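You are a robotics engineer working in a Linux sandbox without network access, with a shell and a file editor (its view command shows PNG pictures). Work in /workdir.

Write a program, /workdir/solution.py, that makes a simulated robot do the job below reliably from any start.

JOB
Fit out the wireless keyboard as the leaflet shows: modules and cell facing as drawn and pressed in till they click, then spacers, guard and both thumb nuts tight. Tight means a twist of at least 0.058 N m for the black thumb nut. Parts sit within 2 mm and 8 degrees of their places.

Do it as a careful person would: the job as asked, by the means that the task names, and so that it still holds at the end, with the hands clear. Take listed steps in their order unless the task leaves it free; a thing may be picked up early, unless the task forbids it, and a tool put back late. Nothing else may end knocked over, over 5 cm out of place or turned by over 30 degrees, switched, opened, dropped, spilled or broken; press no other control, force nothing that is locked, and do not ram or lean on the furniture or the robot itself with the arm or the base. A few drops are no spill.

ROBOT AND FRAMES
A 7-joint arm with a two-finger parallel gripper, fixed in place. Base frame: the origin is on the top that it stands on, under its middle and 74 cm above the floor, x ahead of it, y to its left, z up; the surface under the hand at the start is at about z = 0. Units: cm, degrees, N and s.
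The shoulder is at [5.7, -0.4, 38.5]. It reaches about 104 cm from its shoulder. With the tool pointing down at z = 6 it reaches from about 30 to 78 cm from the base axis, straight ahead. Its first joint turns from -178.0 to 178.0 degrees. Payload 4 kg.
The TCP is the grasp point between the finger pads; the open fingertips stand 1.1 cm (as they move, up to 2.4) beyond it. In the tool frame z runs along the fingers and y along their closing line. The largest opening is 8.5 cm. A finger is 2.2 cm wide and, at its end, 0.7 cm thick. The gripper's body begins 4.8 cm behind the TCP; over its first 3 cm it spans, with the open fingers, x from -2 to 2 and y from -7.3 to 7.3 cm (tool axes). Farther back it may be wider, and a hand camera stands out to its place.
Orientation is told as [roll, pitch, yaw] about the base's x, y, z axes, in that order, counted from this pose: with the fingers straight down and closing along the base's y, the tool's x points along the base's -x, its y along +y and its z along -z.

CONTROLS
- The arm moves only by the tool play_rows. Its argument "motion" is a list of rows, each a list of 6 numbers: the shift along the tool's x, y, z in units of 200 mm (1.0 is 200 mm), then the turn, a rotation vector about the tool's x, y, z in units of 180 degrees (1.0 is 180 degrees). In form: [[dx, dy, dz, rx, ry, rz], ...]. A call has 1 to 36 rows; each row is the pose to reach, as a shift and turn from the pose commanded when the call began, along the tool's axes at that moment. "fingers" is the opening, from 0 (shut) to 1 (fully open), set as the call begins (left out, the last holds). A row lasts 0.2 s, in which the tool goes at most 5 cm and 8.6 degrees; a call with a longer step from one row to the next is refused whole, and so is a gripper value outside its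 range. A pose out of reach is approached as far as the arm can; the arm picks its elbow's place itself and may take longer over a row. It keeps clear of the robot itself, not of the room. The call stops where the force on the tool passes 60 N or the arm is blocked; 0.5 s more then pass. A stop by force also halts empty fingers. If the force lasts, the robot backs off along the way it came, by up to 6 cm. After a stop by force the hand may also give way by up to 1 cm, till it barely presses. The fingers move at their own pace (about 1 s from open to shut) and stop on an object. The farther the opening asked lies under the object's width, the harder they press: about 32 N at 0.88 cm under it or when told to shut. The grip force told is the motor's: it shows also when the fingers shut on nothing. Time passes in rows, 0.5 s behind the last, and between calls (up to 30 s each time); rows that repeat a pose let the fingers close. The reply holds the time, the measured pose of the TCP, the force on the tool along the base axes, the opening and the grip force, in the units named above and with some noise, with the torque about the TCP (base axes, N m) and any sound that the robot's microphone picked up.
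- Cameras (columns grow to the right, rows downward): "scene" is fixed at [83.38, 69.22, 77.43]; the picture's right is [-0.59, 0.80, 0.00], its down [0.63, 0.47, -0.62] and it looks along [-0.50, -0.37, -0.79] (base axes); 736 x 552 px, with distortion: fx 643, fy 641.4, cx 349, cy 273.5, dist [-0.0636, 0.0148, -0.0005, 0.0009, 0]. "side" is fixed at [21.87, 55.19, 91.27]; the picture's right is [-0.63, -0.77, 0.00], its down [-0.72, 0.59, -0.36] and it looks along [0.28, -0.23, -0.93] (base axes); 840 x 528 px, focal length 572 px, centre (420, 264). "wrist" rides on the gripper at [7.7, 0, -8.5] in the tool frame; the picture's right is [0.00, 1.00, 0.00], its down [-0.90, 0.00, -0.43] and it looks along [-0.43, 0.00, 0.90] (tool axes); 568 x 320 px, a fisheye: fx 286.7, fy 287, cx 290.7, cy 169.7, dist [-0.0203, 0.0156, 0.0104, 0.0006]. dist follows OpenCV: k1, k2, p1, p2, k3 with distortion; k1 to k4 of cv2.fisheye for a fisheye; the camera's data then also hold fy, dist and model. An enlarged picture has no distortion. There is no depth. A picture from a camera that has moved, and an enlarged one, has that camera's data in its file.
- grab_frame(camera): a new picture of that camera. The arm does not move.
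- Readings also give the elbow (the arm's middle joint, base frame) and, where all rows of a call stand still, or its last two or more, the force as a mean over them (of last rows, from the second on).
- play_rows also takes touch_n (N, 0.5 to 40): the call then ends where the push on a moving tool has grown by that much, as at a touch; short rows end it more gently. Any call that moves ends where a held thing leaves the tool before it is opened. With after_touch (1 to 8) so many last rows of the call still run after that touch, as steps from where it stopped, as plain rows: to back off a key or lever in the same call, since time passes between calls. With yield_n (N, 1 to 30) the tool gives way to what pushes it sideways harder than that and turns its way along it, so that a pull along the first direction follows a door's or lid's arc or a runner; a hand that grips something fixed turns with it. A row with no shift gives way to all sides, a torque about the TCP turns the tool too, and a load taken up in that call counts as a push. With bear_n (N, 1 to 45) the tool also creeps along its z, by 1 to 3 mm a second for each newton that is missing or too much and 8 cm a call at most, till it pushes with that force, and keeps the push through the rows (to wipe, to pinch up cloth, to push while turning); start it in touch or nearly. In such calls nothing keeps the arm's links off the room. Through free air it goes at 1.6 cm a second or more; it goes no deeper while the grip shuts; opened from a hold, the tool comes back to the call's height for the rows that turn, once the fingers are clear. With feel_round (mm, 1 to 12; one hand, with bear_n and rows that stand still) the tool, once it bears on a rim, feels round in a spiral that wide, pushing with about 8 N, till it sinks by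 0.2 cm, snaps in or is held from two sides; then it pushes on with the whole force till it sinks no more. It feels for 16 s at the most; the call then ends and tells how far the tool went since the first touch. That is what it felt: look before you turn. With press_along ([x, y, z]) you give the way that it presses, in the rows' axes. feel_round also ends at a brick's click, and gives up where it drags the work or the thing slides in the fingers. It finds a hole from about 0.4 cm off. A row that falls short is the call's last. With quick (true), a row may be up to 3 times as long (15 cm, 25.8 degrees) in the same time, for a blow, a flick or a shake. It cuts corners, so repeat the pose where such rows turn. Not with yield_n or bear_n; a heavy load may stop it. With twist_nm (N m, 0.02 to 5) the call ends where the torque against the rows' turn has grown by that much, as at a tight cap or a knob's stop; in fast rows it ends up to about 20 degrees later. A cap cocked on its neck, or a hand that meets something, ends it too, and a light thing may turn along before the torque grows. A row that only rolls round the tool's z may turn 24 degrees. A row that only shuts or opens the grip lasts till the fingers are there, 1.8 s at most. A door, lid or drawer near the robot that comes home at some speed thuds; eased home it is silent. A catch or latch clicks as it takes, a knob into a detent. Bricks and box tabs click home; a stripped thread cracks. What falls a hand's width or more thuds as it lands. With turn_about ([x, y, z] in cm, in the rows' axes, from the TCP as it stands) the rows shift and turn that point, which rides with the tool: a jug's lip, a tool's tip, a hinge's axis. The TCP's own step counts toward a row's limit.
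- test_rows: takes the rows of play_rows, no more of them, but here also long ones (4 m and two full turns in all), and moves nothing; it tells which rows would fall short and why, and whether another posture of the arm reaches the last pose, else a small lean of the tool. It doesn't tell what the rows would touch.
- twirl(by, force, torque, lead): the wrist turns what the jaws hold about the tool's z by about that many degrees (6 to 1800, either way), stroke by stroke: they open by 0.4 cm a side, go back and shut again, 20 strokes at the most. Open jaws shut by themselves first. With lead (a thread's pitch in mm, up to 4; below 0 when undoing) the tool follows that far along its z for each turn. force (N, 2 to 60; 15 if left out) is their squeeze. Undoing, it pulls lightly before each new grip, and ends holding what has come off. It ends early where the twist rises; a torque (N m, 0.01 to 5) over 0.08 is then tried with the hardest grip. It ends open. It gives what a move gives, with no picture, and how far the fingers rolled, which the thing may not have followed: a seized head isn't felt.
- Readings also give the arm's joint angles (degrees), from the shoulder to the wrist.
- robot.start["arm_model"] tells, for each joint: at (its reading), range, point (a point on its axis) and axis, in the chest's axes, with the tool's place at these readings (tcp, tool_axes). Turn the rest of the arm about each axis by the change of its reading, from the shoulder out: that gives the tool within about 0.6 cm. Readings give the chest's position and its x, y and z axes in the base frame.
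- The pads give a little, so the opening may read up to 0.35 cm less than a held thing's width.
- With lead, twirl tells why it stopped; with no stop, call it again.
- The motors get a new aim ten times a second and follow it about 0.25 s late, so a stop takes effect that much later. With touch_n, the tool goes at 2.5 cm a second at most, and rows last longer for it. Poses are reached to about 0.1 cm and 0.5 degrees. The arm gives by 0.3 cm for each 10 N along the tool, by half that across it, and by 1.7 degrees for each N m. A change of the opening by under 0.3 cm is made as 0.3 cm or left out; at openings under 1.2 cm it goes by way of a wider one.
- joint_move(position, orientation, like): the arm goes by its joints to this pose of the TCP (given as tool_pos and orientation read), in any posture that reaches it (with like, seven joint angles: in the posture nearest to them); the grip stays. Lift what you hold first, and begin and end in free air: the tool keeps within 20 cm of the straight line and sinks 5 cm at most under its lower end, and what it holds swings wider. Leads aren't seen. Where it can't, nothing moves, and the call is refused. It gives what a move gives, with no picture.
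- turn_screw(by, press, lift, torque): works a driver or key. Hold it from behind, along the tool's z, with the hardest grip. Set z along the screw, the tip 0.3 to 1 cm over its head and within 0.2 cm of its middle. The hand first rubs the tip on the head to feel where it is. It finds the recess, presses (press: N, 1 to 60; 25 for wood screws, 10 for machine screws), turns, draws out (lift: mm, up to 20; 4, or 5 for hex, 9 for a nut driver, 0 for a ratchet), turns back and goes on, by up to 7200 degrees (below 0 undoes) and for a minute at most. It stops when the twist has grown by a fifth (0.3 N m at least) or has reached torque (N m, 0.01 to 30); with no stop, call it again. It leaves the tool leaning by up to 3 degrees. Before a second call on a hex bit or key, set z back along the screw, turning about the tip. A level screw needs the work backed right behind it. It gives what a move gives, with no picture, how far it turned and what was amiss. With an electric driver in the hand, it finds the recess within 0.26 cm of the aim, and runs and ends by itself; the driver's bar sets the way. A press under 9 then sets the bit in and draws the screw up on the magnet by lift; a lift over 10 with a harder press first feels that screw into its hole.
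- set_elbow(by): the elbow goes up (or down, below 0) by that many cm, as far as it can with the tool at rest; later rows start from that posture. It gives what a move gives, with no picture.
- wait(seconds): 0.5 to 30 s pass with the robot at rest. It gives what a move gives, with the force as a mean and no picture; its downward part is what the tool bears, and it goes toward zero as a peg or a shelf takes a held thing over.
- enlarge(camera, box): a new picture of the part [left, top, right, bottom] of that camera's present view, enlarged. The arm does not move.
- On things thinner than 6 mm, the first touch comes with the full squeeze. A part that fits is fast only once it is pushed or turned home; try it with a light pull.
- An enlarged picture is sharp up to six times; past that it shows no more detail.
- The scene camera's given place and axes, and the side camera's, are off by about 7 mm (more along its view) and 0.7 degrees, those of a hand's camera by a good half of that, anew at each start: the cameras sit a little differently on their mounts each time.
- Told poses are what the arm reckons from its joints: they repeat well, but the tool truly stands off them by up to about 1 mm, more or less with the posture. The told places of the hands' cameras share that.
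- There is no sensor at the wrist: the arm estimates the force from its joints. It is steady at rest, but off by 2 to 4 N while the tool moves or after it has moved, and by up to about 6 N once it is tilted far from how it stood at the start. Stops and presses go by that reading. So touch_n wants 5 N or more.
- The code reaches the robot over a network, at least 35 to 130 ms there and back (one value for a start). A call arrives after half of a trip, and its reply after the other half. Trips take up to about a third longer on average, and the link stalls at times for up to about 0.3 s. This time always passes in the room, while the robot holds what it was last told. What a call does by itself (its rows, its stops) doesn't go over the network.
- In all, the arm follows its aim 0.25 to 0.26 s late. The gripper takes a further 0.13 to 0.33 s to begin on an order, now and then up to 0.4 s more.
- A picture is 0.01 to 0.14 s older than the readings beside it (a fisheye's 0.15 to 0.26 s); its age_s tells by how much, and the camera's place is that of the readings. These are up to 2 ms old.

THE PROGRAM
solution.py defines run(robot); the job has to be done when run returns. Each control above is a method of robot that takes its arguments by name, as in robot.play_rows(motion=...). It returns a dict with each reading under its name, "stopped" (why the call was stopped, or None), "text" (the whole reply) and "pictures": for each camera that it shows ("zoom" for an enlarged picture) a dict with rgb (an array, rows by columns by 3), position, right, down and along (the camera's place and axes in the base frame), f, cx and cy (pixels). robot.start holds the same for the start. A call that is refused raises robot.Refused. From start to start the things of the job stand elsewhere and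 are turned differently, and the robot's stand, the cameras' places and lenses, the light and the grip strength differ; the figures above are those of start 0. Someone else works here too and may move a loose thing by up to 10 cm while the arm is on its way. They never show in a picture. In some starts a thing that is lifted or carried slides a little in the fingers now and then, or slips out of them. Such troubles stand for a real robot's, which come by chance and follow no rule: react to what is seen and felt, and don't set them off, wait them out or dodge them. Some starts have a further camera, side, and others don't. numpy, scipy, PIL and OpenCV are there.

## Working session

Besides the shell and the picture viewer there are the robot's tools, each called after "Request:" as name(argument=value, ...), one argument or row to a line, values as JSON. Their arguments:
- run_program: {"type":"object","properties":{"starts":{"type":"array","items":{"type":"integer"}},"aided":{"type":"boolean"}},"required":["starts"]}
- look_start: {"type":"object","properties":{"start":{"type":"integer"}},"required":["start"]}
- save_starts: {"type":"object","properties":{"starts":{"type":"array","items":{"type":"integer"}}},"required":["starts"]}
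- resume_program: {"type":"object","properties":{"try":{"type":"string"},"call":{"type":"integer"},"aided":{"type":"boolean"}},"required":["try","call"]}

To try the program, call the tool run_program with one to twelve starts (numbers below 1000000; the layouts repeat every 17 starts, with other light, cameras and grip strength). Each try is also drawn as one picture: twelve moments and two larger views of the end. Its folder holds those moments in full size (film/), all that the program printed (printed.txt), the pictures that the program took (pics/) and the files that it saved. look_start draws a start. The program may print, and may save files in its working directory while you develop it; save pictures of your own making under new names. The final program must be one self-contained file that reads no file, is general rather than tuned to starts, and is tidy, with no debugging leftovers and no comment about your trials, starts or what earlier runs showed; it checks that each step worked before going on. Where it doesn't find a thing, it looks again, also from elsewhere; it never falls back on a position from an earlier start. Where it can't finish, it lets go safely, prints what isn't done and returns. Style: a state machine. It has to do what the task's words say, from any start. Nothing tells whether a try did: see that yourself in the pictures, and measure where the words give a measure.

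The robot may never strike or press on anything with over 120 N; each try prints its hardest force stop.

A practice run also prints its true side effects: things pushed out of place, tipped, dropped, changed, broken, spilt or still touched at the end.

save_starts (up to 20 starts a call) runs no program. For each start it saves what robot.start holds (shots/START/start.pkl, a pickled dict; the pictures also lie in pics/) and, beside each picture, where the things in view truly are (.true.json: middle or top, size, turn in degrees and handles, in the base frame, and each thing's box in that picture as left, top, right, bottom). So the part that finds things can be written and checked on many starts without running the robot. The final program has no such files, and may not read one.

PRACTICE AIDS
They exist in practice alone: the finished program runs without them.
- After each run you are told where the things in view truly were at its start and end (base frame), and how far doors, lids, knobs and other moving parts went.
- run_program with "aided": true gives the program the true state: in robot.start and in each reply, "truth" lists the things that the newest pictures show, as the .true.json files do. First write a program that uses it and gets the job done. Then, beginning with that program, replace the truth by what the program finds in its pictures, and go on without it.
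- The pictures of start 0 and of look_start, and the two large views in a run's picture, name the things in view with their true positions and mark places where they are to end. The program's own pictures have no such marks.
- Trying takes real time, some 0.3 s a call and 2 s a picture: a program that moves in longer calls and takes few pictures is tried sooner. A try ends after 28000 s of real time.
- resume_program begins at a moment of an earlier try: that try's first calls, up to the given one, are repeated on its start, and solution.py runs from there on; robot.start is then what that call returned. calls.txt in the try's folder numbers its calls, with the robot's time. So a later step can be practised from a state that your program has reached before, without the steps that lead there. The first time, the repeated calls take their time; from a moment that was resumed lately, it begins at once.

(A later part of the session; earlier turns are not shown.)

Request:
run_program(
  starts=[255,256,257,258,259,260,261,262,263,264,265,266],
)

```text
start 255: the program ran to its end; ended at 1263 s after 524 calls; force stops 0; side effects: none; picture: runs/076_start255/film.png
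truly, at the start (base frame, cm): clear guard plate middle [45.0, 24.7, 1.9], turned 180.0 degrees; brass spacer middle [31.9, 31.4, 2.0], turned -162.0 degrees; brass spacer middle [31.8, 38.6, 2.0], turned -14.0 degrees; blue controller module middle [65.9, 43.3, 1.6], turned 28.0 degrees; red radio module middle [61.1, 24.4, 1.6], turned -95.0 degrees; purple display module middle [66.6, 18.6, 0.6], turned 94.0 degrees; green cell middle [58.6, 32.2, 1.7], turned -168.0 degrees; black thumb nut middle [21.4, 44.3, 1.7], turned -78.0 degrees; black thumb nut middle [32.2, 35.1, 1.7], turned 78.0 degrees; wireless keyboard middle [45.0, 37.4, 3.0], turned 180.0 degrees; green kit board middle [45.0, 33.2, 1.0], turned 180.0 degrees
truly, at the end (base frame, cm): clear guard plate middle [45.0, 33.9, 4.3], turned -180.0 degrees; brass spacer middle [54.5, 33.9, 3.2], turned -180.0 degrees; brass spacer middle [35.7, 33.8, 3.2], turned -59.0 degrees; blue controller module middle [46.6, 33.8, 3.0], turned 180.0 degrees; red radio module middle [42.7, 33.8, 2.9], turned -180.0 degrees; purple display module middle [39.0, 33.8, 2.9], turned 180.0 degrees; green cell middle [50.8, 33.8, 3.1], turned 180.0 degrees; black thumb nut middle [35.6, 33.8, 5.1], turned -111.0 degrees; black thumb nut middle [54.4, 33.9, 5.1], turned 41.0 degrees; wireless keyboard middle [45.0, 37.4, 3.0], turned -180.0 degrees; green kit board middle [45.0, 33.2, 1.0], turned -180.0 degrees; leaflet middle [45.2, 6.6, 13.3], turned -176.0 degrees
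pick: the purple module is not where it was
The keyboard is fitted out.

start 256: the program ran to its end; ended at 1223 s after 508 calls; force stops 0; side effects: none; picture: runs/076_start256/film.png
truly, at the start (base frame, cm): clear guard plate middle [45.0, 24.7, 1.9], turned 180.0 degrees; brass spacer middle [27.9, 22.9, 2.0], turned 25.0 degrees; brass spacer middle [20.6, 41.6, 2.0], turned 60.0 degrees; blue controller module middle [65.1, 42.6, 1.6], turned -6.0 degrees; red radio module middle [59.3, 23.9, 1.6], turned 10.0 degrees; purple display module middle [70.6, 41.0, 1.6], turned 88.0 degrees; green cell middle [59.4, 36.9, 1.7], turned 11.0 degrees; black thumb nut middle [29.1, 43.0, 1.7], turned 169.0 degrees; black thumb nut middle [21.6, 32.4, 1.7], turned 159.0 degrees; leaflet middle [53.6, 6.2, 13.3], turned -171.0 degrees; green kit board middle [45.0, 33.2, 1.0], turned 180.0 degrees; wireless keyboard middle [45.0, 37.4, 3.0], turned 180.0 degrees
truly, at the end (base frame, cm): clear guard plate middle [45.1, 33.9, 4.3], turned 180.0 degrees; brass spacer middle [35.6, 33.9, 3.2], turned 0.0 degrees; brass spacer middle [54.4, 33.8, 3.2], turned 120.0 degrees; blue controller module middle [46.6, 33.8, 3.0], turned 180.0 degrees; red radio module middle [42.7, 33.8, 2.9], turned 180.0 degrees; purple display module middle [39.0, 33.8, 2.9], turned 180.0 degrees; green cell middle [50.8, 33.8, 3.1], turned -180.0 degrees; black thumb nut middle [35.6, 33.8, 5.1], turned 134.0 degrees; black thumb nut middle [54.4, 33.8, 5.1], turned 133.0 degrees; wireless keyboard middle [45.0, 37.4, 3.0], turned 180.0 degrees; green kit board middle [45.0, 33.2, 1.0], turned -180.0 degrees; leaflet middle [53.6, 6.2, 13.3], turned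 -171.0 degrees
bring: stopped in row 5: the held thing left the tool; the commanded pose is now the measured one
The keyboard is fitted out.

start 257: the program ran to its end; ended at 1397 s after 593 calls; force stops 0; side effects: none; picture: runs/076_start257/film.png
truly, at the start (base frame, cm): clear guard plate middle [49.3, 14.4, 1.9], turned 45.0 degrees; brass spacer middle [56.1, 28.6, 0.5], turned 21.0 degrees; brass spacer middle [80.4, 17.6, 2.0], turned 76.0 degrees; blue controller module middle [38.3, -6.3, 1.6], turned 161.0 degrees; red radio module middle [52.7, -13.8, 0.6], turned 138.0 degrees; purple display module middle [44.6, -6.9, 1.6], turned 55.0 degrees; green cell middle [45.8, -0.8, 1.7], turned -146.0 degrees; black thumb nut middle [67.2, 31.1, 1.7], turned -34.0 degrees; black thumb nut middle [69.8, 25.0, 1.7], turned -58.0 degrees; leaflet middle [37.0, 27.3, 13.3], turned 43.0 degrees; green kit board middle [55.3, 8.4, 1.0], turned 45.0 degrees; wireless keyboard middle [58.3, 5.4, 3.0], turned 45.0 degrees
truly, at the end (base frame, cm): clear guard plate middle [55.7, 7.9, 4.3], turned 45.0 degrees; brass spacer middle [49.1, 1.3, 3.2], turned 105.0 degrees; brass spacer middle [62.3, 14.6, 3.2], turned 118.0 degrees; blue controller module middle [54.5, 6.9, 3.0], turned 45.0 degrees; red radio module middle [57.3, 9.6, 2.9], turned 45.0 degrees; purple display module middle [59.9, 12.2, 2.9], turned 45.0 degrees; green cell middle [51.6, 3.9, 3.1], turned 45.0 degrees; black thumb nut middle [49.1, 1.3, 5.1], turned -74.0 degrees; black thumb nut middle [62.3, 14.6, 5.1], turned -86.0 degrees; wireless keyboard middle [58.2, 5.4, 3.0], turned 45.0 degrees; green kit board middle [55.3, 8.4, 1.0], turned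 45.0 degrees; leaflet middle [37.0, 27.3, 13.3], turned 43.0 degrees
bring: stopped in row 4: the held thing left the tool; the commanded pose is now the measured one
The keyboard is fitted out.

start 258: the program ran to its end; ended at 1313 s after 558 calls; force stops 0; side effects: none; picture: runs/076_start258/film.png
truly, at the start (base frame, cm): clear guard plate middle [45.0, 24.7, 1.9], turned 180.0 degrees; brass spacer middle [30.2, 43.6, 2.0], turned -84.0 degrees; brass spacer middle [32.7, 30.2, 2.0], turned 75.0 degrees; blue controller module middle [66.5, 43.7, 1.6], turned 13.0 degrees; red radio module middle [66.5, 26.6, 1.6], turned 127.0 degrees; purple display module middle [67.1, 34.2, 1.6], turned -102.0 degrees; green cell middle [60.1, 42.8, 1.7], turned -130.0 degrees; black thumb nut middle [24.4, 33.9, 1.7], turned -14.0 degrees; black thumb nut middle [20.9, 33.6, 1.7], turned 41.0 degrees; leaflet middle [51.7, 7.6, 13.3], turned -176.0 degrees; green kit board middle [45.0, 33.2, 1.0], turned 180.0 degrees; wireless keyboard middle [45.0, 37.4, 3.0], turned 180.0 degrees
truly, at the end (base frame, cm): clear guard plate middle [45.1, 33.9, 4.3], turned 180.0 degrees; brass spacer middle [35.6, 33.8, 3.2], turned -60.0 degrees; brass spacer middle [54.5, 33.8, 3.2], turned 60.0 degrees; blue controller module middle [46.6, 33.8, 3.0], turned 180.0 degrees; red radio module middle [42.7, 33.8, 2.9], turned 180.0 degrees; purple display module middle [39.0, 33.8, 2.9], turned 180.0 degrees; green cell middle [50.8, 33.8, 3.1], turned -180.0 degrees; black thumb nut middle [35.6, 33.8, 5.1], turned -47.0 degrees; black thumb nut middle [54.4, 33.8, 5.1], turned 11.0 degrees; wireless keyboard middle [45.0, 37.4, 3.0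], turned 180.0 degrees; green kit board middle [45.0, 33.2, 1.0], turned 180.0 degrees; leaflet middle [51.7, 7.6, 13.3], turned -176.0 degrees
lay_down: the place to lay the part down is not free
The keyboard is fitted out.

start 259: the program ran to its end; ended at 1225 s after 520 calls; force stops 0; side effects: none; picture: runs/076_start259/film.png
truly, at the start (base frame, cm): clear guard plate middle [49.3, 14.4, 1.9], turned 45.0 degrees; brass spacer middle [74.2, 18.0, 2.0], turned 69.0 degrees; brass spacer middle [67.3, 16.0, 2.0], turned -175.0 degrees; blue controller module middle [32.9, 1.1, 1.6], turned -7.0 degrees; red radio module middle [45.7, -13.9, 1.6], turned 49.0 degrees; purple display module middle [40.4, -19.8, 0.6], turned -98.0 degrees; green cell middle [46.6, -5.4, 1.7], turned -64.0 degrees; black thumb nut middle [75.5, 23.1, 1.7], turned -21.0 degrees; black thumb nut middle [71.1, 25.0, 1.7], turned 65.0 degrees; leaflet middle [45.5, 33.9, 13.3], turned 39.0 degrees; green kit board middle [55.3, 8.4, 1.0], turned 45.0 degrees; wireless keyboard middle [58.3, 5.4, 3.0], turned 45.0 degrees
truly, at the end (base frame, cm): clear guard plate middle [55.8, 8.0, 4.3], turned 45.0 degrees; brass spacer middle [49.1, 1.3, 3.2], turned 45.0 degrees; brass spacer middle [62.4, 14.6, 3.2], turned 177.0 degrees; blue controller module middle [54.6, 6.8, 3.0], turned 45.0 degrees; red radio module middle [57.4, 9.6, 2.9], turned 45.0 degrees; purple display module middle [60.0, 12.2, 2.9], turned 45.0 degrees; green cell middle [51.6, 3.8, 3.1], turned 45.0 degrees; black thumb nut middle [49.1, 1.3, 5.1], turned -67.0 degrees; black thumb nut middle [62.4, 14.6, 5.1], turned 24.0 degrees; wireless keyboard middle [58.3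, 5.4, 3.0], turned 45.0 degrees; green kit board middle [55.3, 8.4, 1.0], turned 45.0 degrees; leaflet middle [45.5, 33.9, 13.3], turned 39.0 degrees
The keyboard is fitted out.

start 260: the program ran to its end; ended at 1403 s after 601 calls; force stops 0; side effects: none; picture: runs/076_start260/film.png
truly, at the start (base frame, cm): clear guard plate middle [49.3, 14.4, 1.9], turned 45.0 degrees; brass spacer middle [61.7, 32.0, 1.1], turned 171.0 degrees; brass spacer middle [73.5, 13.0, 2.0], turned 27.0 degrees; blue controller module middle [41.3, -2.4, 1.6], turned -127.0 degrees; red radio module middle [39.1, 2.8, 1.6], turned -81.0 degrees; purple display module middle [30.8, 1.6, 1.0], turned -92.0 degrees; green cell middle [45.8, -6.9, 1.7], turned 45.0 degrees; black thumb nut middle [68.2, 22.6, 1.7], turned 153.0 degrees; black thumb nut middle [68.9, 12.7, 1.7], turned -41.0 degrees; wireless keyboard middle [58.3, 5.4, 3.0], turned 45.0 degrees; green kit board middle [55.3, 8.4, 1.0], turned 45.0 degrees; leaflet middle [43.5, 32.6, 13.3], turned 42.0 degrees
truly, at the end (base frame, cm): clear guard plate middle [55.7, 7.9, 4.3], turned 45.0 degrees; brass spacer middle [49.1, 1.2, 3.2], turned -135.0 degrees; brass spacer middle [62.4, 14.6, 3.2], turned 58.0 degrees; blue controller module middle [54.5, 6.8, 3.0], turned 45.0 degrees; red radio module middle [57.3, 9.5, 2.9], turned 45.0 degrees; purple display module middle [59.9, 12.2, 2.9], turned 45.0 degrees; green cell middle [51.6, 3.8, 3.1], turned 45.0 degrees; black thumb nut middle [49.1, 1.3, 5.1], turned 110.0 degrees; black thumb nut middle [62.3, 14.6, 5.1], turned -83.0 degrees; wireless keyboard middle [58.2, 5.4, 3.0], turned 45.0 degrees; green kit board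 middle [55.3, 8.4, 1.0], turned 45.0 degrees; leaflet middle [43.5, 32.6, 13.3], turned 42.0 degrees
pick: the left spacer is not where it was
lay_down: stopped in row 5: the held thing left the tool; the commanded pose is now the measured one
line_up: stopped in row 4: the held thing left the tool; the commanded pose is now the measured one
The keyboard is fitted out.

start 261: the program ran to its end; ended at 1093 s after 415 calls; force stops 0; side effects: none; picture: runs/076_start261/film.png
truly, at the start (base frame, cm): clear guard plate middle [29.7, 40.0, 1.9], turned 90.0 degrees; brass spacer middle [37.4, 58.0, 2.0], turned -144.0 degrees; brass spacer middle [26.0, 64.3, 1.0], turned -140.0 degrees; blue controller module middle [47.6, 18.2, 1.6], turned 38.0 degrees; red radio module middle [34.7, 25.1, 1.6], turned 151.0 degrees; purple display module middle [26.9, 22.1, 1.6], turned 53.0 degrees; green cell middle [42.2, 22.5, 1.7], turned 90.0 degrees; black thumb nut middle [34.2, 53.1, 1.7], turned -143.0 degrees; black thumb nut middle [30.2, 59.7, 1.7], turned 63.0 degrees; wireless keyboard middle [42.4, 40.0, 3.0], turned 90.0 degrees; green kit board middle [38.2, 40.0, 1.0], turned 90.0 degrees; leaflet middle [11.5, 42.4, 13.3], turned 86.0 degrees
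truly, at the end (base frame, cm): clear guard plate middle [38.7, 40.0, 4.3], turned 90.0 degrees; brass spacer middle [38.7, 30.7, 3.2], turned -150.0 degrees; brass spacer middle [38.8, 49.4, 3.2], turned -133.0 degrees; blue controller module middle [38.7, 38.4, 3.0], turned 90.0 degrees; red radio module middle [38.8, 42.3, 2.9], turned 90.0 degrees; purple display module middle [38.8, 46.0, 2.9], turned 90.0 degrees; green cell middle [38.7, 34.2, 3.1], turned 90.0 degrees; black thumb nut middle [38.7, 49.4, 5.1], turned 178.0 degrees; black thumb nut middle [38.7, 30.6, 5.1], turned -134.0 degrees; wireless keyboard middle [42.3, 40.0, 3.0], turned 90.0 degrees; green kit board middle [38.2, 40.0, 1.0], turned 90.0 degrees; leaflet middle [11.5, 42.4, 13.3], turned 86.0 degrees
The keyboard is fitted out.

start 262: the program ran to its end; ended at 1582 s after 662 calls; force stops 0; side effects: none; picture: runs/076_start262/film.png
truly, at the start (base frame, cm): clear guard plate middle [24.7, 45.0, 1.9], turned 90.0 degrees; brass spacer middle [43.0, 61.8, 2.0], turned -100.0 degrees; brass spacer middle [45.6, 70.0, 1.0], turned -52.0 degrees; blue controller module middle [19.2, 29.9, 0.5], turned 170.0 degrees; red radio module middle [43.2, 25.3, 1.6], turned 80.0 degrees; purple display module middle [26.9, 31.1, 1.6], turned -166.0 degrees; green cell middle [42.0, 29.8, 1.7], turned -86.0 degrees; black thumb nut middle [20.2, 67.9, 0.8], turned -90.0 degrees; black thumb nut middle [23.2, 62.1, 1.7], turned -14.0 degrees; leaflet middle [7.3, 48.2, 13.3], turned 92.0 degrees; green kit board middle [33.2, 45.0, 1.0], turned 90.0 degrees
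truly, at the end (base frame, cm): clear guard plate middle [33.8, 45.1, 4.3], turned 90.0 degrees; brass spacer middle [33.8, 54.4, 3.2], turned -89.0 degrees; brass spacer middle [33.8, 35.6, 3.2], turned -30.0 degrees; blue controller module middle [33.8, 43.4, 3.0], turned 90.0 degrees; red radio module middle [33.8, 47.3, 2.9], turned 90.0 degrees; purple display module middle [33.8, 51.0, 2.9], turned 90.0 degrees; green cell middle [33.8, 39.2, 3.1], turned 90.0 degrees; black thumb nut middle [33.8, 35.6, 5.1], turned -139.0 degrees; black thumb nut middle [33.8, 54.4, 5.1], turned -53.0 degrees; wireless keyboard middle [37.4, 45.0, 3.0], turned 90.0 degrees; green kit board middle [33.2, 45.0, 1.0], turned 90.0 degrees; leaflet middle [7.3, 48.2, 13.3], turned 92.0 degrees
bring: stopped in row 17: the held thing left the tool; the commanded pose is now the measured one
The keyboard is fitted out.

start 263: the program ran to its end; ended at 1185 s after 494 calls; force stops 0; side effects: none; picture: runs/076_start263/film.png
truly, at the start (base frame, cm): clear guard plate middle [49.3, 14.4, 1.9], turned 45.0 degrees; brass spacer middle [75.7, 14.8, 2.0], turned -135.0 degrees; brass spacer middle [64.1, 27.8, 2.0], turned -148.0 degrees; blue controller module middle [45.6, -11.6, 1.6], turned 62.0 degrees; red radio module middle [37.3, 6.1, 1.6], turned 57.0 degrees; purple display module middle [32.7, -11.1, 0.6], turned -136.0 degrees; green cell middle [44.8, -1.8, 1.7], turned -56.0 degrees; black thumb nut middle [78.7, 17.5, 1.7], turned -159.0 degrees; black thumb nut middle [69.2, 20.0, 1.7], turned -40.0 degrees; leaflet middle [36.5, 27.6, 13.3], turned 43.0 degrees; green kit board middle [55.3, 8.3, 1.0], turned 45.0 degrees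; wireless keyboard middle [58.3, 5.4, 3.0], turned 45.0 degrees
truly, at the end (base frame, cm): clear guard plate middle [55.7, 7.9, 4.3], turned 45.0 degrees; brass spacer middle [49.0, 1.3, 3.2], turned -135.0 degrees; brass spacer middle [62.3, 14.6, 3.2], turned -135.0 degrees; blue controller module middle [54.6, 6.8, 3.0], turned 45.0 degrees; red radio module middle [57.3, 9.6, 2.9], turned 45.0 degrees; purple display module middle [60.0, 12.2, 2.9], turned 45.0 degrees; green cell middle [51.6, 3.8, 3.1], turned 46.0 degrees; black thumb nut middle [49.1, 1.3, 5.1], turned 174.0 degrees; black thumb nut middle [62.3, 14.6, 5.1], turned -80.0 degrees; wireless keyboard middle [58.3, 5.4, 3.0], turned 45.0 degrees; green kit board middle [55.3, 8.3, 1.0], turned 45.0 degrees; leaflet middle [36.5, 27.6, 13.3], turned 43.0 degrees
pick: the left spacer is not where it was
The keyboard is fitted out.

start 264: the program ran to its end; ended at 1278 s after 523 calls; force stops 0; side effects: none; picture: runs/076_start264/film.png
truly, at the start (base frame, cm): clear guard plate middle [45.0, 24.7, 1.9], turned 180.0 degrees; brass spacer middle [21.2, 28.2, 2.0], turned 138.0 degrees; brass spacer middle [32.4, 34.0, 2.0], turned -135.0 degrees; blue controller module middle [63.7, 22.0, 1.6], turned 62.0 degrees; red radio module middle [68.7, 30.3, 1.7], turned -44.0 degrees; purple display module middle [68.6, 47.4, 0.6], turned 89.0 degrees; green cell middle [60.8, 36.3, 1.7], turned 123.0 degrees; black thumb nut middle [24.0, 22.5, 1.7], turned 122.0 degrees; black thumb nut middle [29.0, 38.0, 1.7], turned 105.0 degrees; leaflet middle [52.8, 6.6, 13.3], turned -180.0 degrees; green kit board middle [45.0, 33.2, 1.0], turned 180.0 degrees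; wireless keyboard middle [45.0, 37.4, 3.0], turned 180.0 degrees
truly, at the end (base frame, cm): clear guard plate middle [44.9, 33.8, 4.3], turned 180.0 degrees; brass spacer middle [54.4, 33.8, 3.2], turned 179.0 degrees; brass spacer middle [35.6, 33.8, 3.2], turned -134.0 degrees; blue controller module middle [46.6, 33.7, 3.0], turned 180.0 degrees; red radio module middle [42.7, 33.8, 2.9], turned 180.0 degrees; purple display module middle [39.0, 33.8, 2.9], turned 180.0 degrees; green cell middle [50.8, 33.7, 3.1], turned 180.0 degrees; black thumb nut middle [54.4, 33.7, 5.1], turned -69.0 degrees; black thumb nut middle [35.6, 33.8, 5.1], turned 67.0 degrees; wireless keyboard middle [45.0, 37.4, 3.0], turned 180.0 degrees; green kit board middle [45.0, 33.2, 1.0], turned -180.0 degrees; leaflet middle [52.8, 6.6, 13.3], turned -180.0 degrees
pick: the blue module is not where it was
The keyboard is fitted out.

start 265: the program ran to its end; ended at 1288 s after 537 calls; force stops 0; side effects: none; picture: runs/076_start265/film.png
truly, at the start (base frame, cm): clear guard plate middle [49.3, 14.4, 1.9], turned 45.0 degrees; brass spacer middle [58.1, 24.1, 2.0], turned 107.0 degrees; brass spacer middle [65.0, 26.8, 2.0], turned 55.0 degrees; blue controller module middle [48.7, -19.0, 0.5], turned -85.0 degrees; red radio module middle [42.6, -8.2, 1.6], turned -145.0 degrees; purple display module middle [29.0, 2.4, 0.6], turned -34.0 degrees; green cell middle [51.1, -7.8, 1.7], turned 162.0 degrees; black thumb nut middle [62.0, 20.4, 1.7], turned -168.0 degrees; black thumb nut middle [71.9, 22.6, 1.7], turned 27.0 degrees; leaflet middle [34.8, 25.0, 13.3], turned 49.0 degrees; green kit board middle [55.3, 8.4, 1.0], turned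 45.0 degrees; wireless keyboard middle [58.3, 5.4, 3.0], turned 45.0 degrees
truly, at the end (base frame, cm): clear guard plate middle [55.8, 8.0, 4.3], turned 45.0 degrees; brass spacer middle [62.4, 14.7, 3.2], turned 104.0 degrees; brass spacer middle [49.0, 1.4, 3.2], turned 45.0 degrees; blue controller module middle [54.5, 6.9, 3.0], turned 45.0 degrees; red radio module middle [57.3, 9.6, 2.9], turned 45.0 degrees; purple display module middle [60.0, 12.2, 2.9], turned 45.0 degrees; green cell middle [51.6, 3.9, 3.1], turned 45.0 degrees; black thumb nut middle [49.1, 1.3, 5.1], turned 153.0 degrees; black thumb nut middle [62.3, 14.6, 5.1], turned 21.0 degrees; wireless keyboard middle [58.2, 5.4, 3.0], turned 45.0 degrees; green kit board middle [55.3, 8.4, 1.0], turned 45.0 degrees; leaflet middle [34.8, 25.0, 13.3], turned 49.0 degrees
The keyboard is fitted out.

start 266: the program ran to its end; ended at 1234 s after 498 calls; force stops 0; side effects: none; picture: runs/076_start266/film.png
truly, at the start (base frame, cm): clear guard plate middle [45.7, 17.9, 1.9], turned 45.0 degrees; brass spacer middle [54.7, 29.7, 2.0], turned -49.0 degrees; brass spacer middle [57.8, 33.2, 2.0], turned -144.0 degrees; blue controller module middle [31.2, -4.6, 1.6], turned 11.0 degrees; red radio module middle [30.4, 5.4, 1.6], turned 77.0 degrees; purple display module middle [51.0, -8.0, 0.6], turned -87.0 degrees; green cell middle [39.5, 1.4, 1.7], turned 79.0 degrees; black thumb nut middle [59.0, 26.7, 1.7], turned 167.0 degrees; black thumb nut middle [60.2, 21.6, 1.7], turned -2.0 degrees; wireless keyboard middle [54.7, 8.9, 3.0], turned 45.0 degrees; green kit board middle [51.8, 11.9, 1.0], turned 45.0 degrees
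truly, at the end (base frame, cm): clear guard plate middle [52.2, 11.5, 4.3], turned 45.0 degrees; brass spacer middle [58.9, 18.1, 3.2], turned -75.0 degrees; brass spacer middle [45.6, 4.9, 3.2], turned -134.0 degrees; blue controller module middle [51.1, 10.4, 3.0], turned 45.0 degrees; red radio module middle [53.9, 13.1, 2.9], turned 45.0 degrees; purple display module middle [56.5, 15.7, 2.9], turned 45.0 degrees; green cell middle [48.1, 7.4, 3.1], turned 45.0 degrees; black thumb nut middle [45.6, 4.8, 5.1], turned 127.0 degrees; black thumb nut middle [58.9, 18.1, 5.1], turned -33.0 degrees; wireless keyboard middle [54.8, 8.9, 3.0], turned 45.0 degrees; green kit board middle [51.8, 11.9, 1.0], turned 45.0 degrees; leaflet middle [37.8, 36.0, 13.3], turned 44.0 degrees
The keyboard is fitted out.
```

```bash
cd /workdir && cmp solution.py dev/final_candidate.py && echo same && python dev/lint.py; wc -l solution.py; ls runs | tail -15
```

```text
same
undefined set()
longest 151 lines 2043
2043 solution.py
075_start6
075_start7
075_start9
076_start255
076_start256
076_start257
076_start258
076_start259
076_start260
076_start261
076_start262
076_start263
076_start264
076_start265
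076_start266
```

View /workdir/runs/076_start260/film.png

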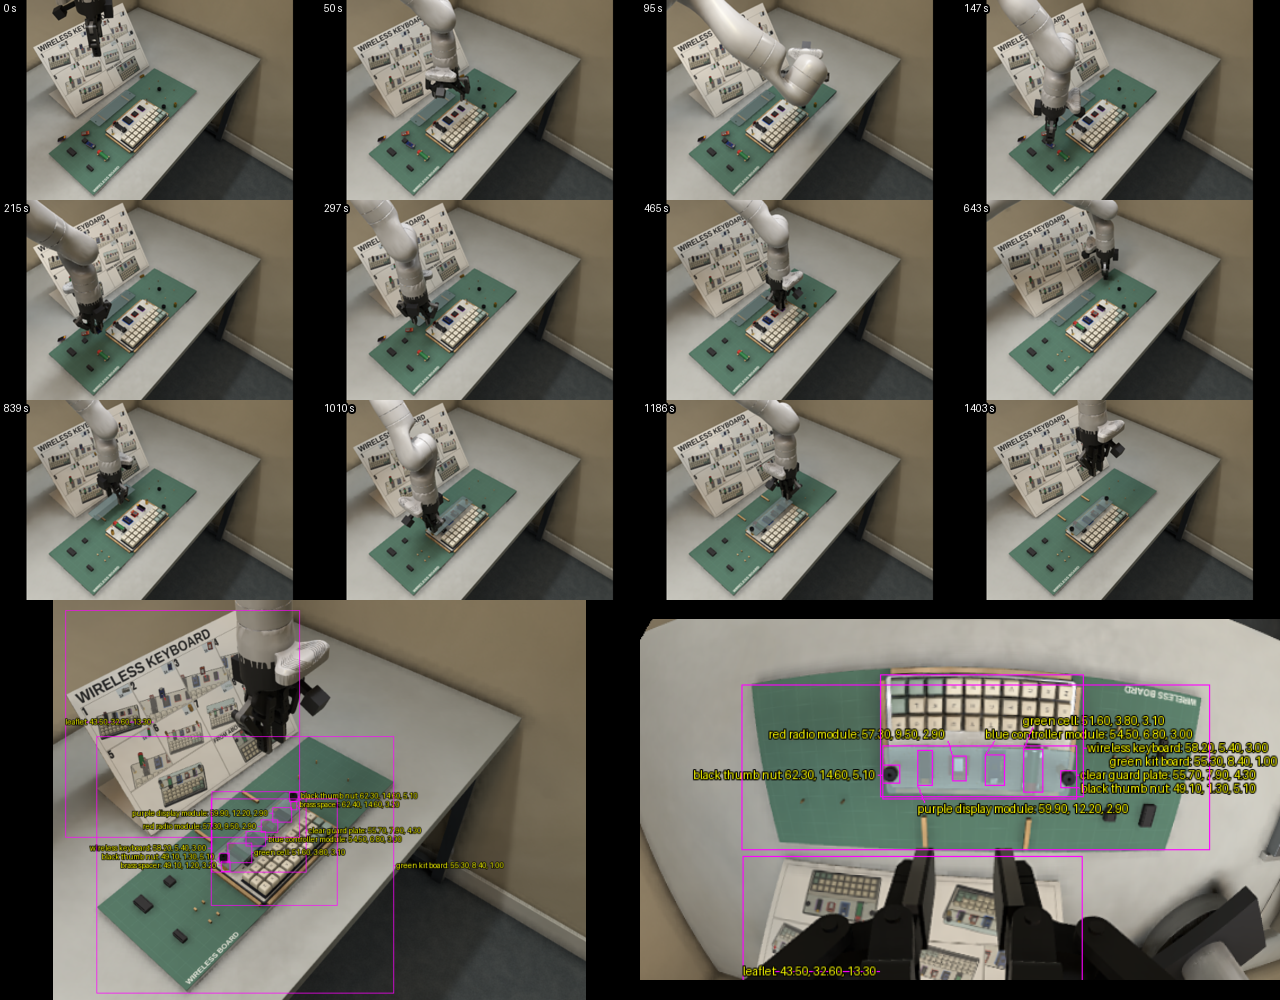

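Request:
run_program(
  starts=[267,268,269,270,271,272,273,274,275,276,277,278],
)

```text
start 267: the program ran to its end; ended at 1316 s after 543 calls; force stops 0; side effects: none; picture: runs/077_start267/film.png
truly, at the start (base frame, cm): clear guard plate middle [49.3, 14.4, 1.9], turned 45.0 degrees; brass spacer middle [67.4, 14.5, 2.0], turned 134.0 degrees; brass spacer middle [58.1, 25.2, 2.0], turned 61.0 degrees; blue controller module middle [37.4, 4.2, 1.6], turned -153.0 degrees; red radio module middle [31.7, -11.5, 0.9], turned -141.0 degrees; purple display module middle [45.8, -13.2, 1.6], turned -75.0 degrees; green cell middle [48.9, -4.9, 1.7], turned 28.0 degrees; black thumb nut middle [64.8, 17.0, 1.7], turned 175.0 degrees; black thumb nut middle [81.3, 13.8, 0.7], turned 90.0 degrees; leaflet middle [35.4, 23.3, 13.3], turned 40.0 degrees
truly, at the end (base frame, cm): clear guard plate middle [55.8, 7.9, 4.3], turned 45.0 degrees; brass spacer middle [62.4, 14.6, 3.2], turned 105.0 degrees; brass spacer middle [49.1, 1.3, 3.2], turned 45.0 degrees; blue controller module middle [54.6, 6.8, 3.0], turned 45.0 degrees; red radio module middle [57.4, 9.5, 2.9], turned 45.0 degrees; purple display module middle [60.0, 12.2, 2.9], turned 45.0 degrees; green cell middle [51.6, 3.8, 3.1], turned 45.0 degrees; black thumb nut middle [62.4, 14.6, 5.1], turned 146.0 degrees; black thumb nut middle [49.1, 1.3, 5.1], turned -47.0 degrees; wireless keyboard middle [58.3, 5.4, 3.0], turned 45.0 degrees; green kit board middle [55.3, 8.4, 1.0], turned 45.0 degrees; leaflet middle [35.4, 23.3, 13.3], turned 40.0 degrees
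bring: stopped in row 16: the held thing left the tool; the commanded pose is now the measured one
pick: stopped in row 6: the held thing left the tool; the commanded pose is now the measured one
The keyboard is fitted out.

start 268: the program ran to its end; ended at 1165 s after 449 calls; force stops 0; side effects: none; picture: runs/077_start268/film.png
truly, at the start (base frame, cm): clear guard plate middle [38.7, 10.8, 1.9], turned 45.0 degrees; brass spacer middle [58.6, 10.1, 2.0], turned 62.0 degrees; brass spacer middle [62.4, 20.7, 2.0], turned 56.0 degrees; blue controller module middle [26.3, 2.1, 1.6], turned -167.0 degrees; red radio module middle [32.6, -10.8, 1.6], turned 75.0 degrees; purple display module middle [35.4, -18.4, 1.6], turned 73.0 degrees; green cell middle [39.0, -11.2, 1.7], turned -13.0 degrees; black thumb nut middle [56.9, 26.8, 1.7], turned -74.0 degrees; black thumb nut middle [55.2, 13.2, 1.7], turned -22.0 degrees; wireless keyboard middle [47.7, 1.8, 3.0], turned 45.0 degrees; leaflet middle [28.2, 25.7, 13.3], turned 46.0 degrees; green kit board middle [44.7, 4.8, 1.0], turned 45.0 degrees
truly, at the end (base frame, cm): clear guard plate middle [45.2, 4.4, 4.3], turned 45.0 degrees; brass spacer middle [51.8, 11.1, 3.2], turned 105.0 degrees; brass spacer middle [38.5, -2.2, 3.2], turned 45.0 degrees; blue controller module middle [44.0, 3.3, 3.0], turned 45.0 degrees; red radio module middle [46.8, 6.0, 2.9], turned 45.0 degrees; purple display module middle [49.4, 8.7, 2.9], turned 45.0 degrees; green cell middle [41.0, 0.3, 3.1], turned 45.0 degrees; black thumb nut middle [38.5, -2.2, 5.1], turned -104.0 degrees; black thumb nut middle [51.8, 11.1, 5.1], turned -68.0 degrees; wireless keyboard middle [47.7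, 1.9, 3.0], turned 45.0 degrees; green kit board middle [44.7, 4.8, 1.0], turned 45.0 degrees; leaflet middle [28.2, 25.7, 13.3], turned 46.0 degrees
The keyboard is fitted out.

start 269: the program ran to its end; ended at 1295 s after 543 calls; force stops 0; side effects: none; picture: runs/077_start269/film.png
truly, at the start (base frame, cm): clear guard plate middle [45.0, 24.7, 1.9], turned 180.0 degrees; brass spacer middle [25.4, 43.3, 2.0], turned -25.0 degrees; brass spacer middle [24.1, 25.0, 2.0], turned -142.0 degrees; blue controller module middle [58.7, 24.9, 1.6], turned -118.0 degrees; red radio module middle [67.8, 44.2, 1.6], turned -46.0 degrees; purple display module middle [65.5, 27.1, 1.6], turned 32.0 degrees; green cell middle [59.2, 40.8, 1.7], turned 109.0 degrees; black thumb nut middle [22.4, 19.0, 0.8], turned -77.0 degrees; black thumb nut middle [29.3, 38.2, 1.7], turned 167.0 degrees
truly, at the end (base frame, cm): clear guard plate middle [45.0, 33.8, 4.3], turned 180.0 degrees; brass spacer middle [54.4, 33.8, 3.2], turned 0.0 degrees; brass spacer middle [35.5, 33.8, 3.2], turned 120.0 degrees; blue controller module middle [46.6, 33.8, 3.0], turned 180.0 degrees; red radio module middle [42.7, 33.8, 2.9], turned 180.0 degrees; purple display module middle [39.0, 33.8, 2.9], turned 180.0 degrees; green cell middle [50.8, 33.8, 3.1], turned 180.0 degrees; black thumb nut middle [35.6, 33.8, 5.1], turned 159.0 degrees; black thumb nut middle [54.4, 33.8, 5.1], turned 134.0 degrees; wireless keyboard middle [45.0, 37.4, 3.0], turned 180.0 degrees; green kit board middle [45.0, 33.2, 1.0], turned 180.0 degrees; leaflet middle [53.5, 6.8, 13.3], turned 173.0 degrees
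The keyboard is fitted out.

start 270: the program ran to its end; ended at 1284 s after 521 calls; force stops 0; side effects: none; picture: runs/077_start270/film.png
truly, at the start (base frame, cm): clear guard plate middle [29.7, 45.0, 1.9], turned 90.0 degrees; brass spacer middle [30.6, 65.5, 2.0], turned -84.0 degrees; brass spacer middle [24.3, 60.5, 0.5], turned 90.0 degrees; blue controller module middle [28.4, 31.3, 1.6], turned 110.0 degrees; red radio module middle [38.6, 24.8, 1.6], turned -117.0 degrees; purple display module middle [33.3, 14.8, 0.7], turned -4.0 degrees; green cell middle [42.8, 30.7, 1.7], turned -178.0 degrees; black thumb nut middle [37.5, 64.5, 1.7], turned -155.0 degrees; black thumb nut middle [41.1, 65.8, 1.7], turned 76.0 degrees; leaflet middle [12.0, 35.2, 13.3], turned 83.0 degrees; green kit board middle [38.2, 45.0, 1.0], turned 90.0 degrees; wireless keyboard middle [42.4, 45.0, 3.0], turned 90.0 degrees
truly, at the end (base frame, cm): clear guard plate middle [38.8, 45.0, 4.3], turned 90.0 degrees; brass spacer middle [38.8, 35.6, 3.2], turned -90.0 degrees; brass spacer middle [38.7, 54.4, 3.2], turned 74.0 degrees; blue controller module middle [38.8, 43.4, 3.0], turned 90.0 degrees; red radio module middle [38.8, 47.3, 2.9], turned 90.0 degrees; purple display module middle [38.8, 51.0, 2.9], turned 90.0 degrees; green cell middle [38.8, 39.2, 3.1], turned -90.0 degrees; black thumb nut middle [38.8, 54.4, 5.1], turned 177.0 degrees; black thumb nut middle [38.8, 35.6, 5.1], turned 52.0 degrees; wireless keyboard middle [42.4, 45.0, 3.0], turned 90.0 degrees; green kit board middle [38.2, 45.0, 1.0], turned 90.0 degrees; leaflet middle [12.0, 35.2, 13.3], turned 83.0 degrees
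bring: stopped in row 14: the held thing left the tool; the commanded pose is now the measured one
bring: stopped in row 7: the held thing left the tool; the commanded pose is now the measured one
The keyboard is fitted out.

start 271: the program ran to its end; ended at 1102 s after 445 calls; force stops 0; side effects: none; picture: runs/077_start271/film.png
truly, at the start (base frame, cm): clear guard plate middle [42.2, 21.4, 1.9], turned 45.0 degrees; brass spacer middle [53.8, 31.3, 2.0], turned 65.0 degrees; brass spacer middle [62.5, 27.9, 2.0], turned 46.0 degrees; blue controller module middle [36.8, -2.0, 1.6], turned 94.0 degrees; red radio module middle [41.8, -4.7, 1.6], turned -50.0 degrees; purple display module middle [33.7, -7.8, 1.6], turned 166.0 degrees; green cell middle [45.9, -0.8, 1.7], turned -124.0 degrees; black thumb nut middle [67.7, 24.8, 1.7], turned -55.0 degrees; black thumb nut middle [54.4, 37.5, 1.7], turned -10.0 degrees; wireless keyboard middle [51.2, 12.5, 3.0], turned 45.0 degrees; green kit board middle [48.2, 15.4, 1.0], turned 45.0 degrees; leaflet middle [26.3, 29.9, 13.3], turned 45.0 degrees
truly, at the end (base frame, cm): clear guard plate middle [48.7, 15.0, 4.3], turned 45.0 degrees; brass spacer middle [42.1, 8.4, 3.2], turned 105.0 degrees; brass spacer middle [55.3, 21.6, 3.2], turned 45.0 degrees; blue controller module middle [47.5, 13.9, 2.9], turned 45.0 degrees; red radio module middle [50.3, 16.6, 2.9], turned 45.0 degrees; purple display module middle [52.9, 19.2, 2.9], turned 45.0 degrees; green cell middle [44.6, 10.9, 3.1], turned 45.0 degrees; black thumb nut middle [55.3, 21.6, 5.1], turned -91.0 degrees; black thumb nut middle [42.0, 8.3, 5.1], turned -79.0 degrees; wireless keyboard middle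 [51.2, 12.4, 3.0], turned 45.0 degrees; green kit board middle [48.2, 15.4, 1.0], turned 45.0 degrees; leaflet middle [26.3, 29.9, 13.3], turned 45.0 degrees
line_up: the left thumb nut has slid in the fingers
The keyboard is fitted out.

start 272: the program ran to its end; ended at 1259 s after 502 calls; force stops 0; side effects: none; picture: runs/077_start272/film.png
truly, at the start (base frame, cm): clear guard plate middle [45.0, 24.7, 1.9], turned 180.0 degrees; brass spacer middle [31.9, 31.4, 2.0], turned -162.0 degrees; brass spacer middle [31.8, 38.6, 2.0], turned -14.0 degrees; blue controller module middle [65.9, 43.3, 1.6], turned 28.0 degrees; red radio module middle [61.1, 24.4, 1.6], turned -95.0 degrees; purple display module middle [66.6, 18.6, 0.6], turned 94.0 degrees; green cell middle [58.6, 32.2, 1.7], turned -168.0 degrees; black thumb nut middle [21.4, 44.3, 1.7], turned -78.0 degrees; black thumb nut middle [32.2, 35.1, 1.7], turned 78.0 degrees; wireless keyboard middle [45.0, 37.4, 3.0], turned 180.0 degrees; green kit board middle [45.0, 33.2, 1.0], turned 180.0 degrees
truly, at the end (base frame, cm): clear guard plate middle [45.1, 33.9, 4.3], turned -180.0 degrees; brass spacer middle [54.4, 33.8, 3.2], turned -180.0 degrees; brass spacer middle [35.6, 33.8, 3.2], turned 0.0 degrees; blue controller module middle [46.6, 33.8, 3.0], turned 180.0 degrees; red radio module middle [42.7, 33.8, 2.9], turned 180.0 degrees; purple display module middle [39.0, 33.8, 2.9], turned 180.0 degrees; green cell middle [50.8, 33.8, 3.1], turned 180.0 degrees; black thumb nut middle [35.6, 33.8, 5.1], turned -123.0 degrees; black thumb nut middle [54.4, 33.8, 5.1], turned 43.0 degrees; wireless keyboard middle [45.0, 37.4, 3.0], turned -180.0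 degrees; green kit board middle [45.0, 33.2, 1.0], turned 180.0 degrees; leaflet middle [45.2, 6.6, 13.3], turned -176.0 degrees
The keyboard is fitted out.

start 273: the program ran to its end; ended at 1079 s after 437 calls; force stops 0; side effects: none; picture: runs/077_start273/film.png
truly, at the start (base frame, cm): clear guard plate middle [45.0, 24.7, 1.9], turned 180.0 degrees; brass spacer middle [27.9, 22.9, 2.0], turned 25.0 degrees; brass spacer middle [20.6, 41.6, 2.0], turned 60.0 degrees; blue controller module middle [65.1, 42.6, 1.6], turned -6.0 degrees; red radio module middle [59.3, 23.9, 1.6], turned 10.0 degrees; purple display module middle [70.6, 41.0, 1.6], turned 88.0 degrees; green cell middle [59.4, 36.9, 1.7], turned 11.0 degrees; black thumb nut middle [29.1, 43.0, 1.7], turned 169.0 degrees; black thumb nut middle [21.6, 32.4, 1.7], turned 159.0 degrees
truly, at the end (base frame, cm): clear guard plate middle [45.0, 33.8, 4.3], turned 180.0 degrees; brass spacer middle [54.5, 33.8, 3.2], turned 0.0 degrees; brass spacer middle [35.7, 33.8, 3.2], turned 60.0 degrees; blue controller module middle [46.7, 33.8, 3.0], turned -180.0 degrees; red radio module middle [42.8, 33.8, 2.9], turned 180.0 degrees; purple display module middle [39.1, 33.8, 2.9], turned -180.0 degrees; green cell middle [50.9, 33.8, 3.1], turned -180.0 degrees; black thumb nut middle [35.7, 33.8, 5.1], turned 129.0 degrees; black thumb nut middle [54.5, 33.8, 5.1], turned 118.0 degrees; wireless keyboard middle [45.1, 37.4, 3.0], turned -180.0 degrees; green kit board middle [45.0, 33.2, 1.0], turned 180.0 degrees; leaflet middle [53.6, 6.2, 13.3], turned -171.0 degrees
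The keyboard is fitted out.

start 274: the program ran to its end; ended at 1354 s after 563 calls; force stops 0; side effects: none; picture: runs/077_start274/film.png
truly, at the start (base frame, cm): clear guard plate middle [49.3, 14.4, 1.9], turned 45.0 degrees; brass spacer middle [56.1, 28.6, 0.5], turned 21.0 degrees; brass spacer middle [80.4, 17.6, 2.0], turned 76.0 degrees; blue controller module middle [38.3, -6.3, 1.6], turned 161.0 degrees; red radio module middle [52.7, -13.8, 0.6], turned 138.0 degrees; purple display module middle [44.6, -6.9, 1.6], turned 55.0 degrees; green cell middle [45.8, -0.8, 1.7], turned -146.0 degrees; black thumb nut middle [67.2, 31.1, 1.7], turned -34.0 degrees; black thumb nut middle [69.8, 25.0, 1.7], turned -58.0 degrees
truly, at the end (base frame, cm): clear guard plate middle [55.7, 7.9, 4.3], turned 45.0 degrees; brass spacer middle [49.0, 1.2, 3.2], turned 165.0 degrees; brass spacer middle [62.3, 14.6, 3.2], turned 105.0 degrees; blue controller module middle [54.5, 6.8, 3.0], turned 45.0 degrees; red radio module middle [57.3, 9.5, 2.9], turned 46.0 degrees; purple display module middle [59.9, 12.2, 2.9], turned 45.0 degrees; green cell middle [51.6, 3.8, 3.1], turned 45.0 degrees; black thumb nut middle [49.0, 1.3, 5.1], turned -60.0 degrees; black thumb nut middle [62.3, 14.6, 5.1], turned -93.0 degrees; wireless keyboard middle [58.2, 5.4, 3.0], turned 45.0 degrees; green kit board middle [55.3, 8.4, 1.0], turned 45.0 degrees; leaflet middle [37.0, 27.3, 13.3], turned 43.0 degrees
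The keyboard is fitted out.

start 275: the program ran to its end; ended at 1312 s after 537 calls; force stops 0; side effects: none; picture: runs/077_start275/film.png
truly, at the start (base frame, cm): clear guard plate middle [45.0, 24.7, 1.9], turned 180.0 degrees; brass spacer middle [30.2, 43.6, 2.0], turned -84.0 degrees; brass spacer middle [32.7, 30.2, 2.0], turned 75.0 degrees; blue controller module middle [66.5, 43.7, 1.6], turned 13.0 degrees; red radio module middle [66.5, 26.6, 1.6], turned 127.0 degrees; purple display module middle [67.1, 34.2, 1.6], turned -102.0 degrees; green cell middle [60.1, 42.8, 1.7], turned -130.0 degrees; black thumb nut middle [24.4, 33.9, 1.7], turned -14.0 degrees; black thumb nut middle [20.9, 33.6, 1.7], turned 41.0 degrees; wireless keyboard middle [45.0, 37.4, 3.0], turned 180.0 degrees; green kit board middle [45.0, 33.2, 1.0], turned 180.0 degrees
truly, at the end (base frame, cm): clear guard plate middle [45.0, 33.8, 4.3], turned 180.0 degrees; brass spacer middle [35.6, 33.8, 3.2], turned -60.0 degrees; brass spacer middle [54.3, 33.8, 3.2], turned 60.0 degrees; blue controller module middle [46.6, 33.7, 3.0], turned 180.0 degrees; red radio module middle [42.7, 33.8, 2.9], turned 180.0 degrees; purple display module middle [39.0, 33.8, 2.9], turned 180.0 degrees; green cell middle [50.8, 33.8, 3.1], turned 180.0 degrees; black thumb nut middle [35.6, 33.8, 5.1], turned -46.0 degrees; black thumb nut middle [54.4, 33.7, 5.1], turned 10.0 degrees; wireless keyboard middle [45.0, 37.4, 3.0], turned 180.0 degrees; green kit board middle [45.0, 33.2, 1.0], turned -180.0 degrees; leaflet middle [51.7, 7.6, 13.3], turned -176.0 degrees
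lay_down: stopped in row 11: the held thing left the tool; the commanded pose is now the measured one
The keyboard is fitted out.

start 276: the program ran to its end; ended at 1226 s after 530 calls; force stops 0; side effects: none; picture: runs/077_start276/film.png
truly, at the start (base frame, cm): clear guard plate middle [49.3, 14.4, 1.9], turned 45.0 degrees; brass spacer middle [74.2, 18.0, 2.0], turned 69.0 degrees; brass spacer middle [67.3, 16.0, 2.0], turned -175.0 degrees; blue controller module middle [32.9, 1.1, 1.6], turned -7.0 degrees; red radio module middle [45.7, -13.9, 1.6], turned 49.0 degrees; purple display module middle [40.4, -19.8, 0.6], turned -98.0 degrees; green cell middle [46.6, -5.4, 1.7], turned -64.0 degrees; black thumb nut middle [75.5, 23.1, 1.7], turned -21.0 degrees; black thumb nut middle [71.1, 25.0, 1.7], turned 65.0 degrees; leaflet middle [45.5, 33.9, 13.3], turned 39.0 degrees
truly, at the end (base frame, cm): clear guard plate middle [55.7, 7.9, 4.3], turned 45.0 degrees; brass spacer middle [49.1, 1.3, 3.2], turned 45.0 degrees; brass spacer middle [62.4, 14.6, 3.2], turned 177.0 degrees; blue controller module middle [54.6, 6.8, 3.0], turned 45.0 degrees; red radio module middle [57.3, 9.6, 2.9], turned 45.0 degrees; purple display module middle [60.0, 12.2, 2.9], turned 45.0 degrees; green cell middle [51.6, 3.9, 3.1], turned 45.0 degrees; black thumb nut middle [49.1, 1.3, 5.1], turned -52.0 degrees; black thumb nut middle [62.3, 14.6, 5.1], turned 26.0 degrees; wireless keyboard middle [58.2, 5.4, 3.0], turned 45.0 degrees; green kit board middle [55.3, 8.4, 1.0], turned 45.0 degrees; leaflet middle [45.5, 33.9, 13.3], turned 39.0 degrees
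The keyboard is fitted out.

start 277: the program ran to its end; ended at 1419 s after 565 calls; force stops 0; side effects: none; picture: runs/077_start277/film.png
truly, at the start (base frame, cm): clear guard plate middle [49.3, 14.4, 1.9], turned 45.0 degrees; brass spacer middle [61.7, 32.0, 1.1], turned 171.0 degrees; brass spacer middle [73.5, 13.0, 2.0], turned 27.0 degrees; blue controller module middle [41.3, -2.4, 1.6], turned -127.0 degrees; red radio module middle [39.1, 2.8, 1.6], turned -81.0 degrees; purple display module middle [30.8, 1.6, 1.0], turned -92.0 degrees; green cell middle [45.8, -6.9, 1.7], turned 45.0 degrees; black thumb nut middle [68.2, 22.6, 1.7], turned 153.0 degrees; black thumb nut middle [68.9, 12.7, 1.7], turned -41.0 degrees; leaflet middle [43.5, 32.6, 13.3], turned 42.0 degrees
truly, at the end (base frame, cm): clear guard plate middle [55.7, 8.0, 4.3], turned 45.0 degrees; brass spacer middle [49.0, 1.3, 3.2], turned -75.0 degrees; brass spacer middle [62.3, 14.6, 3.2], turned -15.0 degrees; blue controller module middle [54.5, 6.8, 3.0], turned 45.0 degrees; red radio module middle [57.3, 9.6, 2.9], turned 45.0 degrees; purple display module middle [59.9, 12.2, 2.9], turned 45.0 degrees; green cell middle [51.6, 3.8, 3.1], turned 45.0 degrees; black thumb nut middle [49.1, 1.3, 5.1], turned 112.0 degrees; black thumb nut middle [62.3, 14.6, 5.1], turned 88.0 degrees; wireless keyboard middle [58.2, 5.4, 3.0], turned 45.0 degrees; green kit board middle [55.3, 8.4, 1.0], turned 45.0 degrees; leaflet middle [43.5, 32.6, 13.3], turned 42.0 degrees
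pick: the red module is not where it was
pick: stopped in row 6: the held thing left the tool; the commanded pose is now the measured one
pick: the left spacer is not where it was
lay_down: stopped in row 24: the held thing left the tool; the commanded pose is now the measured one
The keyboard is fitted out.

start 278: the program ran to its end; ended at 1278 s after 511 calls; force stops 0; side effects: none; picture: runs/077_start278/film.png
truly, at the start (base frame, cm): clear guard plate middle [29.7, 40.0, 1.9], turned 90.0 degrees; brass spacer middle [37.4, 58.0, 2.0], turned -144.0 degrees; brass spacer middle [26.0, 64.3, 1.0], turned -140.0 degrees; blue controller module middle [47.6, 18.2, 1.6], turned 38.0 degrees; red radio module middle [34.7, 25.1, 1.6], turned 151.0 degrees; purple display module middle [26.9, 22.1, 1.6], turned 53.0 degrees; green cell middle [42.2, 22.5, 1.7], turned 90.0 degrees; black thumb nut middle [34.2, 53.1, 1.7], turned -143.0 degrees; black thumb nut middle [30.2, 59.7, 1.7], turned 63.0 degrees; wireless keyboard middle [42.4, 40.0, 3.0], turned 90.0 degrees; green kit board middle [38.2, 40.0, 1.0], turned 90.0 degrees; leaflet middle [11.5, 42.4, 13.3], turned 86.0 degrees
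truly, at the end (base frame, cm): clear guard plate middle [38.8, 40.0, 4.3], turned 90.0 degrees; brass spacer middle [38.8, 30.6, 3.2], turned -149.0 degrees; brass spacer middle [38.7, 49.3, 3.2], turned -150.0 degrees; blue controller module middle [38.8, 38.4, 3.0], turned 90.0 degrees; red radio module middle [38.8, 42.3, 2.9], turned 91.0 degrees; purple display module middle [38.8, 46.0, 2.9], turned 90.0 degrees; green cell middle [38.8, 34.2, 3.1], turned 90.0 degrees; black thumb nut middle [38.8, 49.4, 5.1], turned 179.0 degrees; black thumb nut middle [38.8, 30.6, 5.1], turned 28.0 degrees; wireless keyboard middle [42.4, 40.0, 3.0], turned 90.0 degrees; green kit board middle [38.2, 40.0, 1.0], turned 90.0 degrees; leaflet middle [11.5, 42.4, 13.3], turned 86.0 degrees
pick: stopped in row 5: the held thing left the tool; the commanded pose is now the measured one
The keyboard is fitted out.
```

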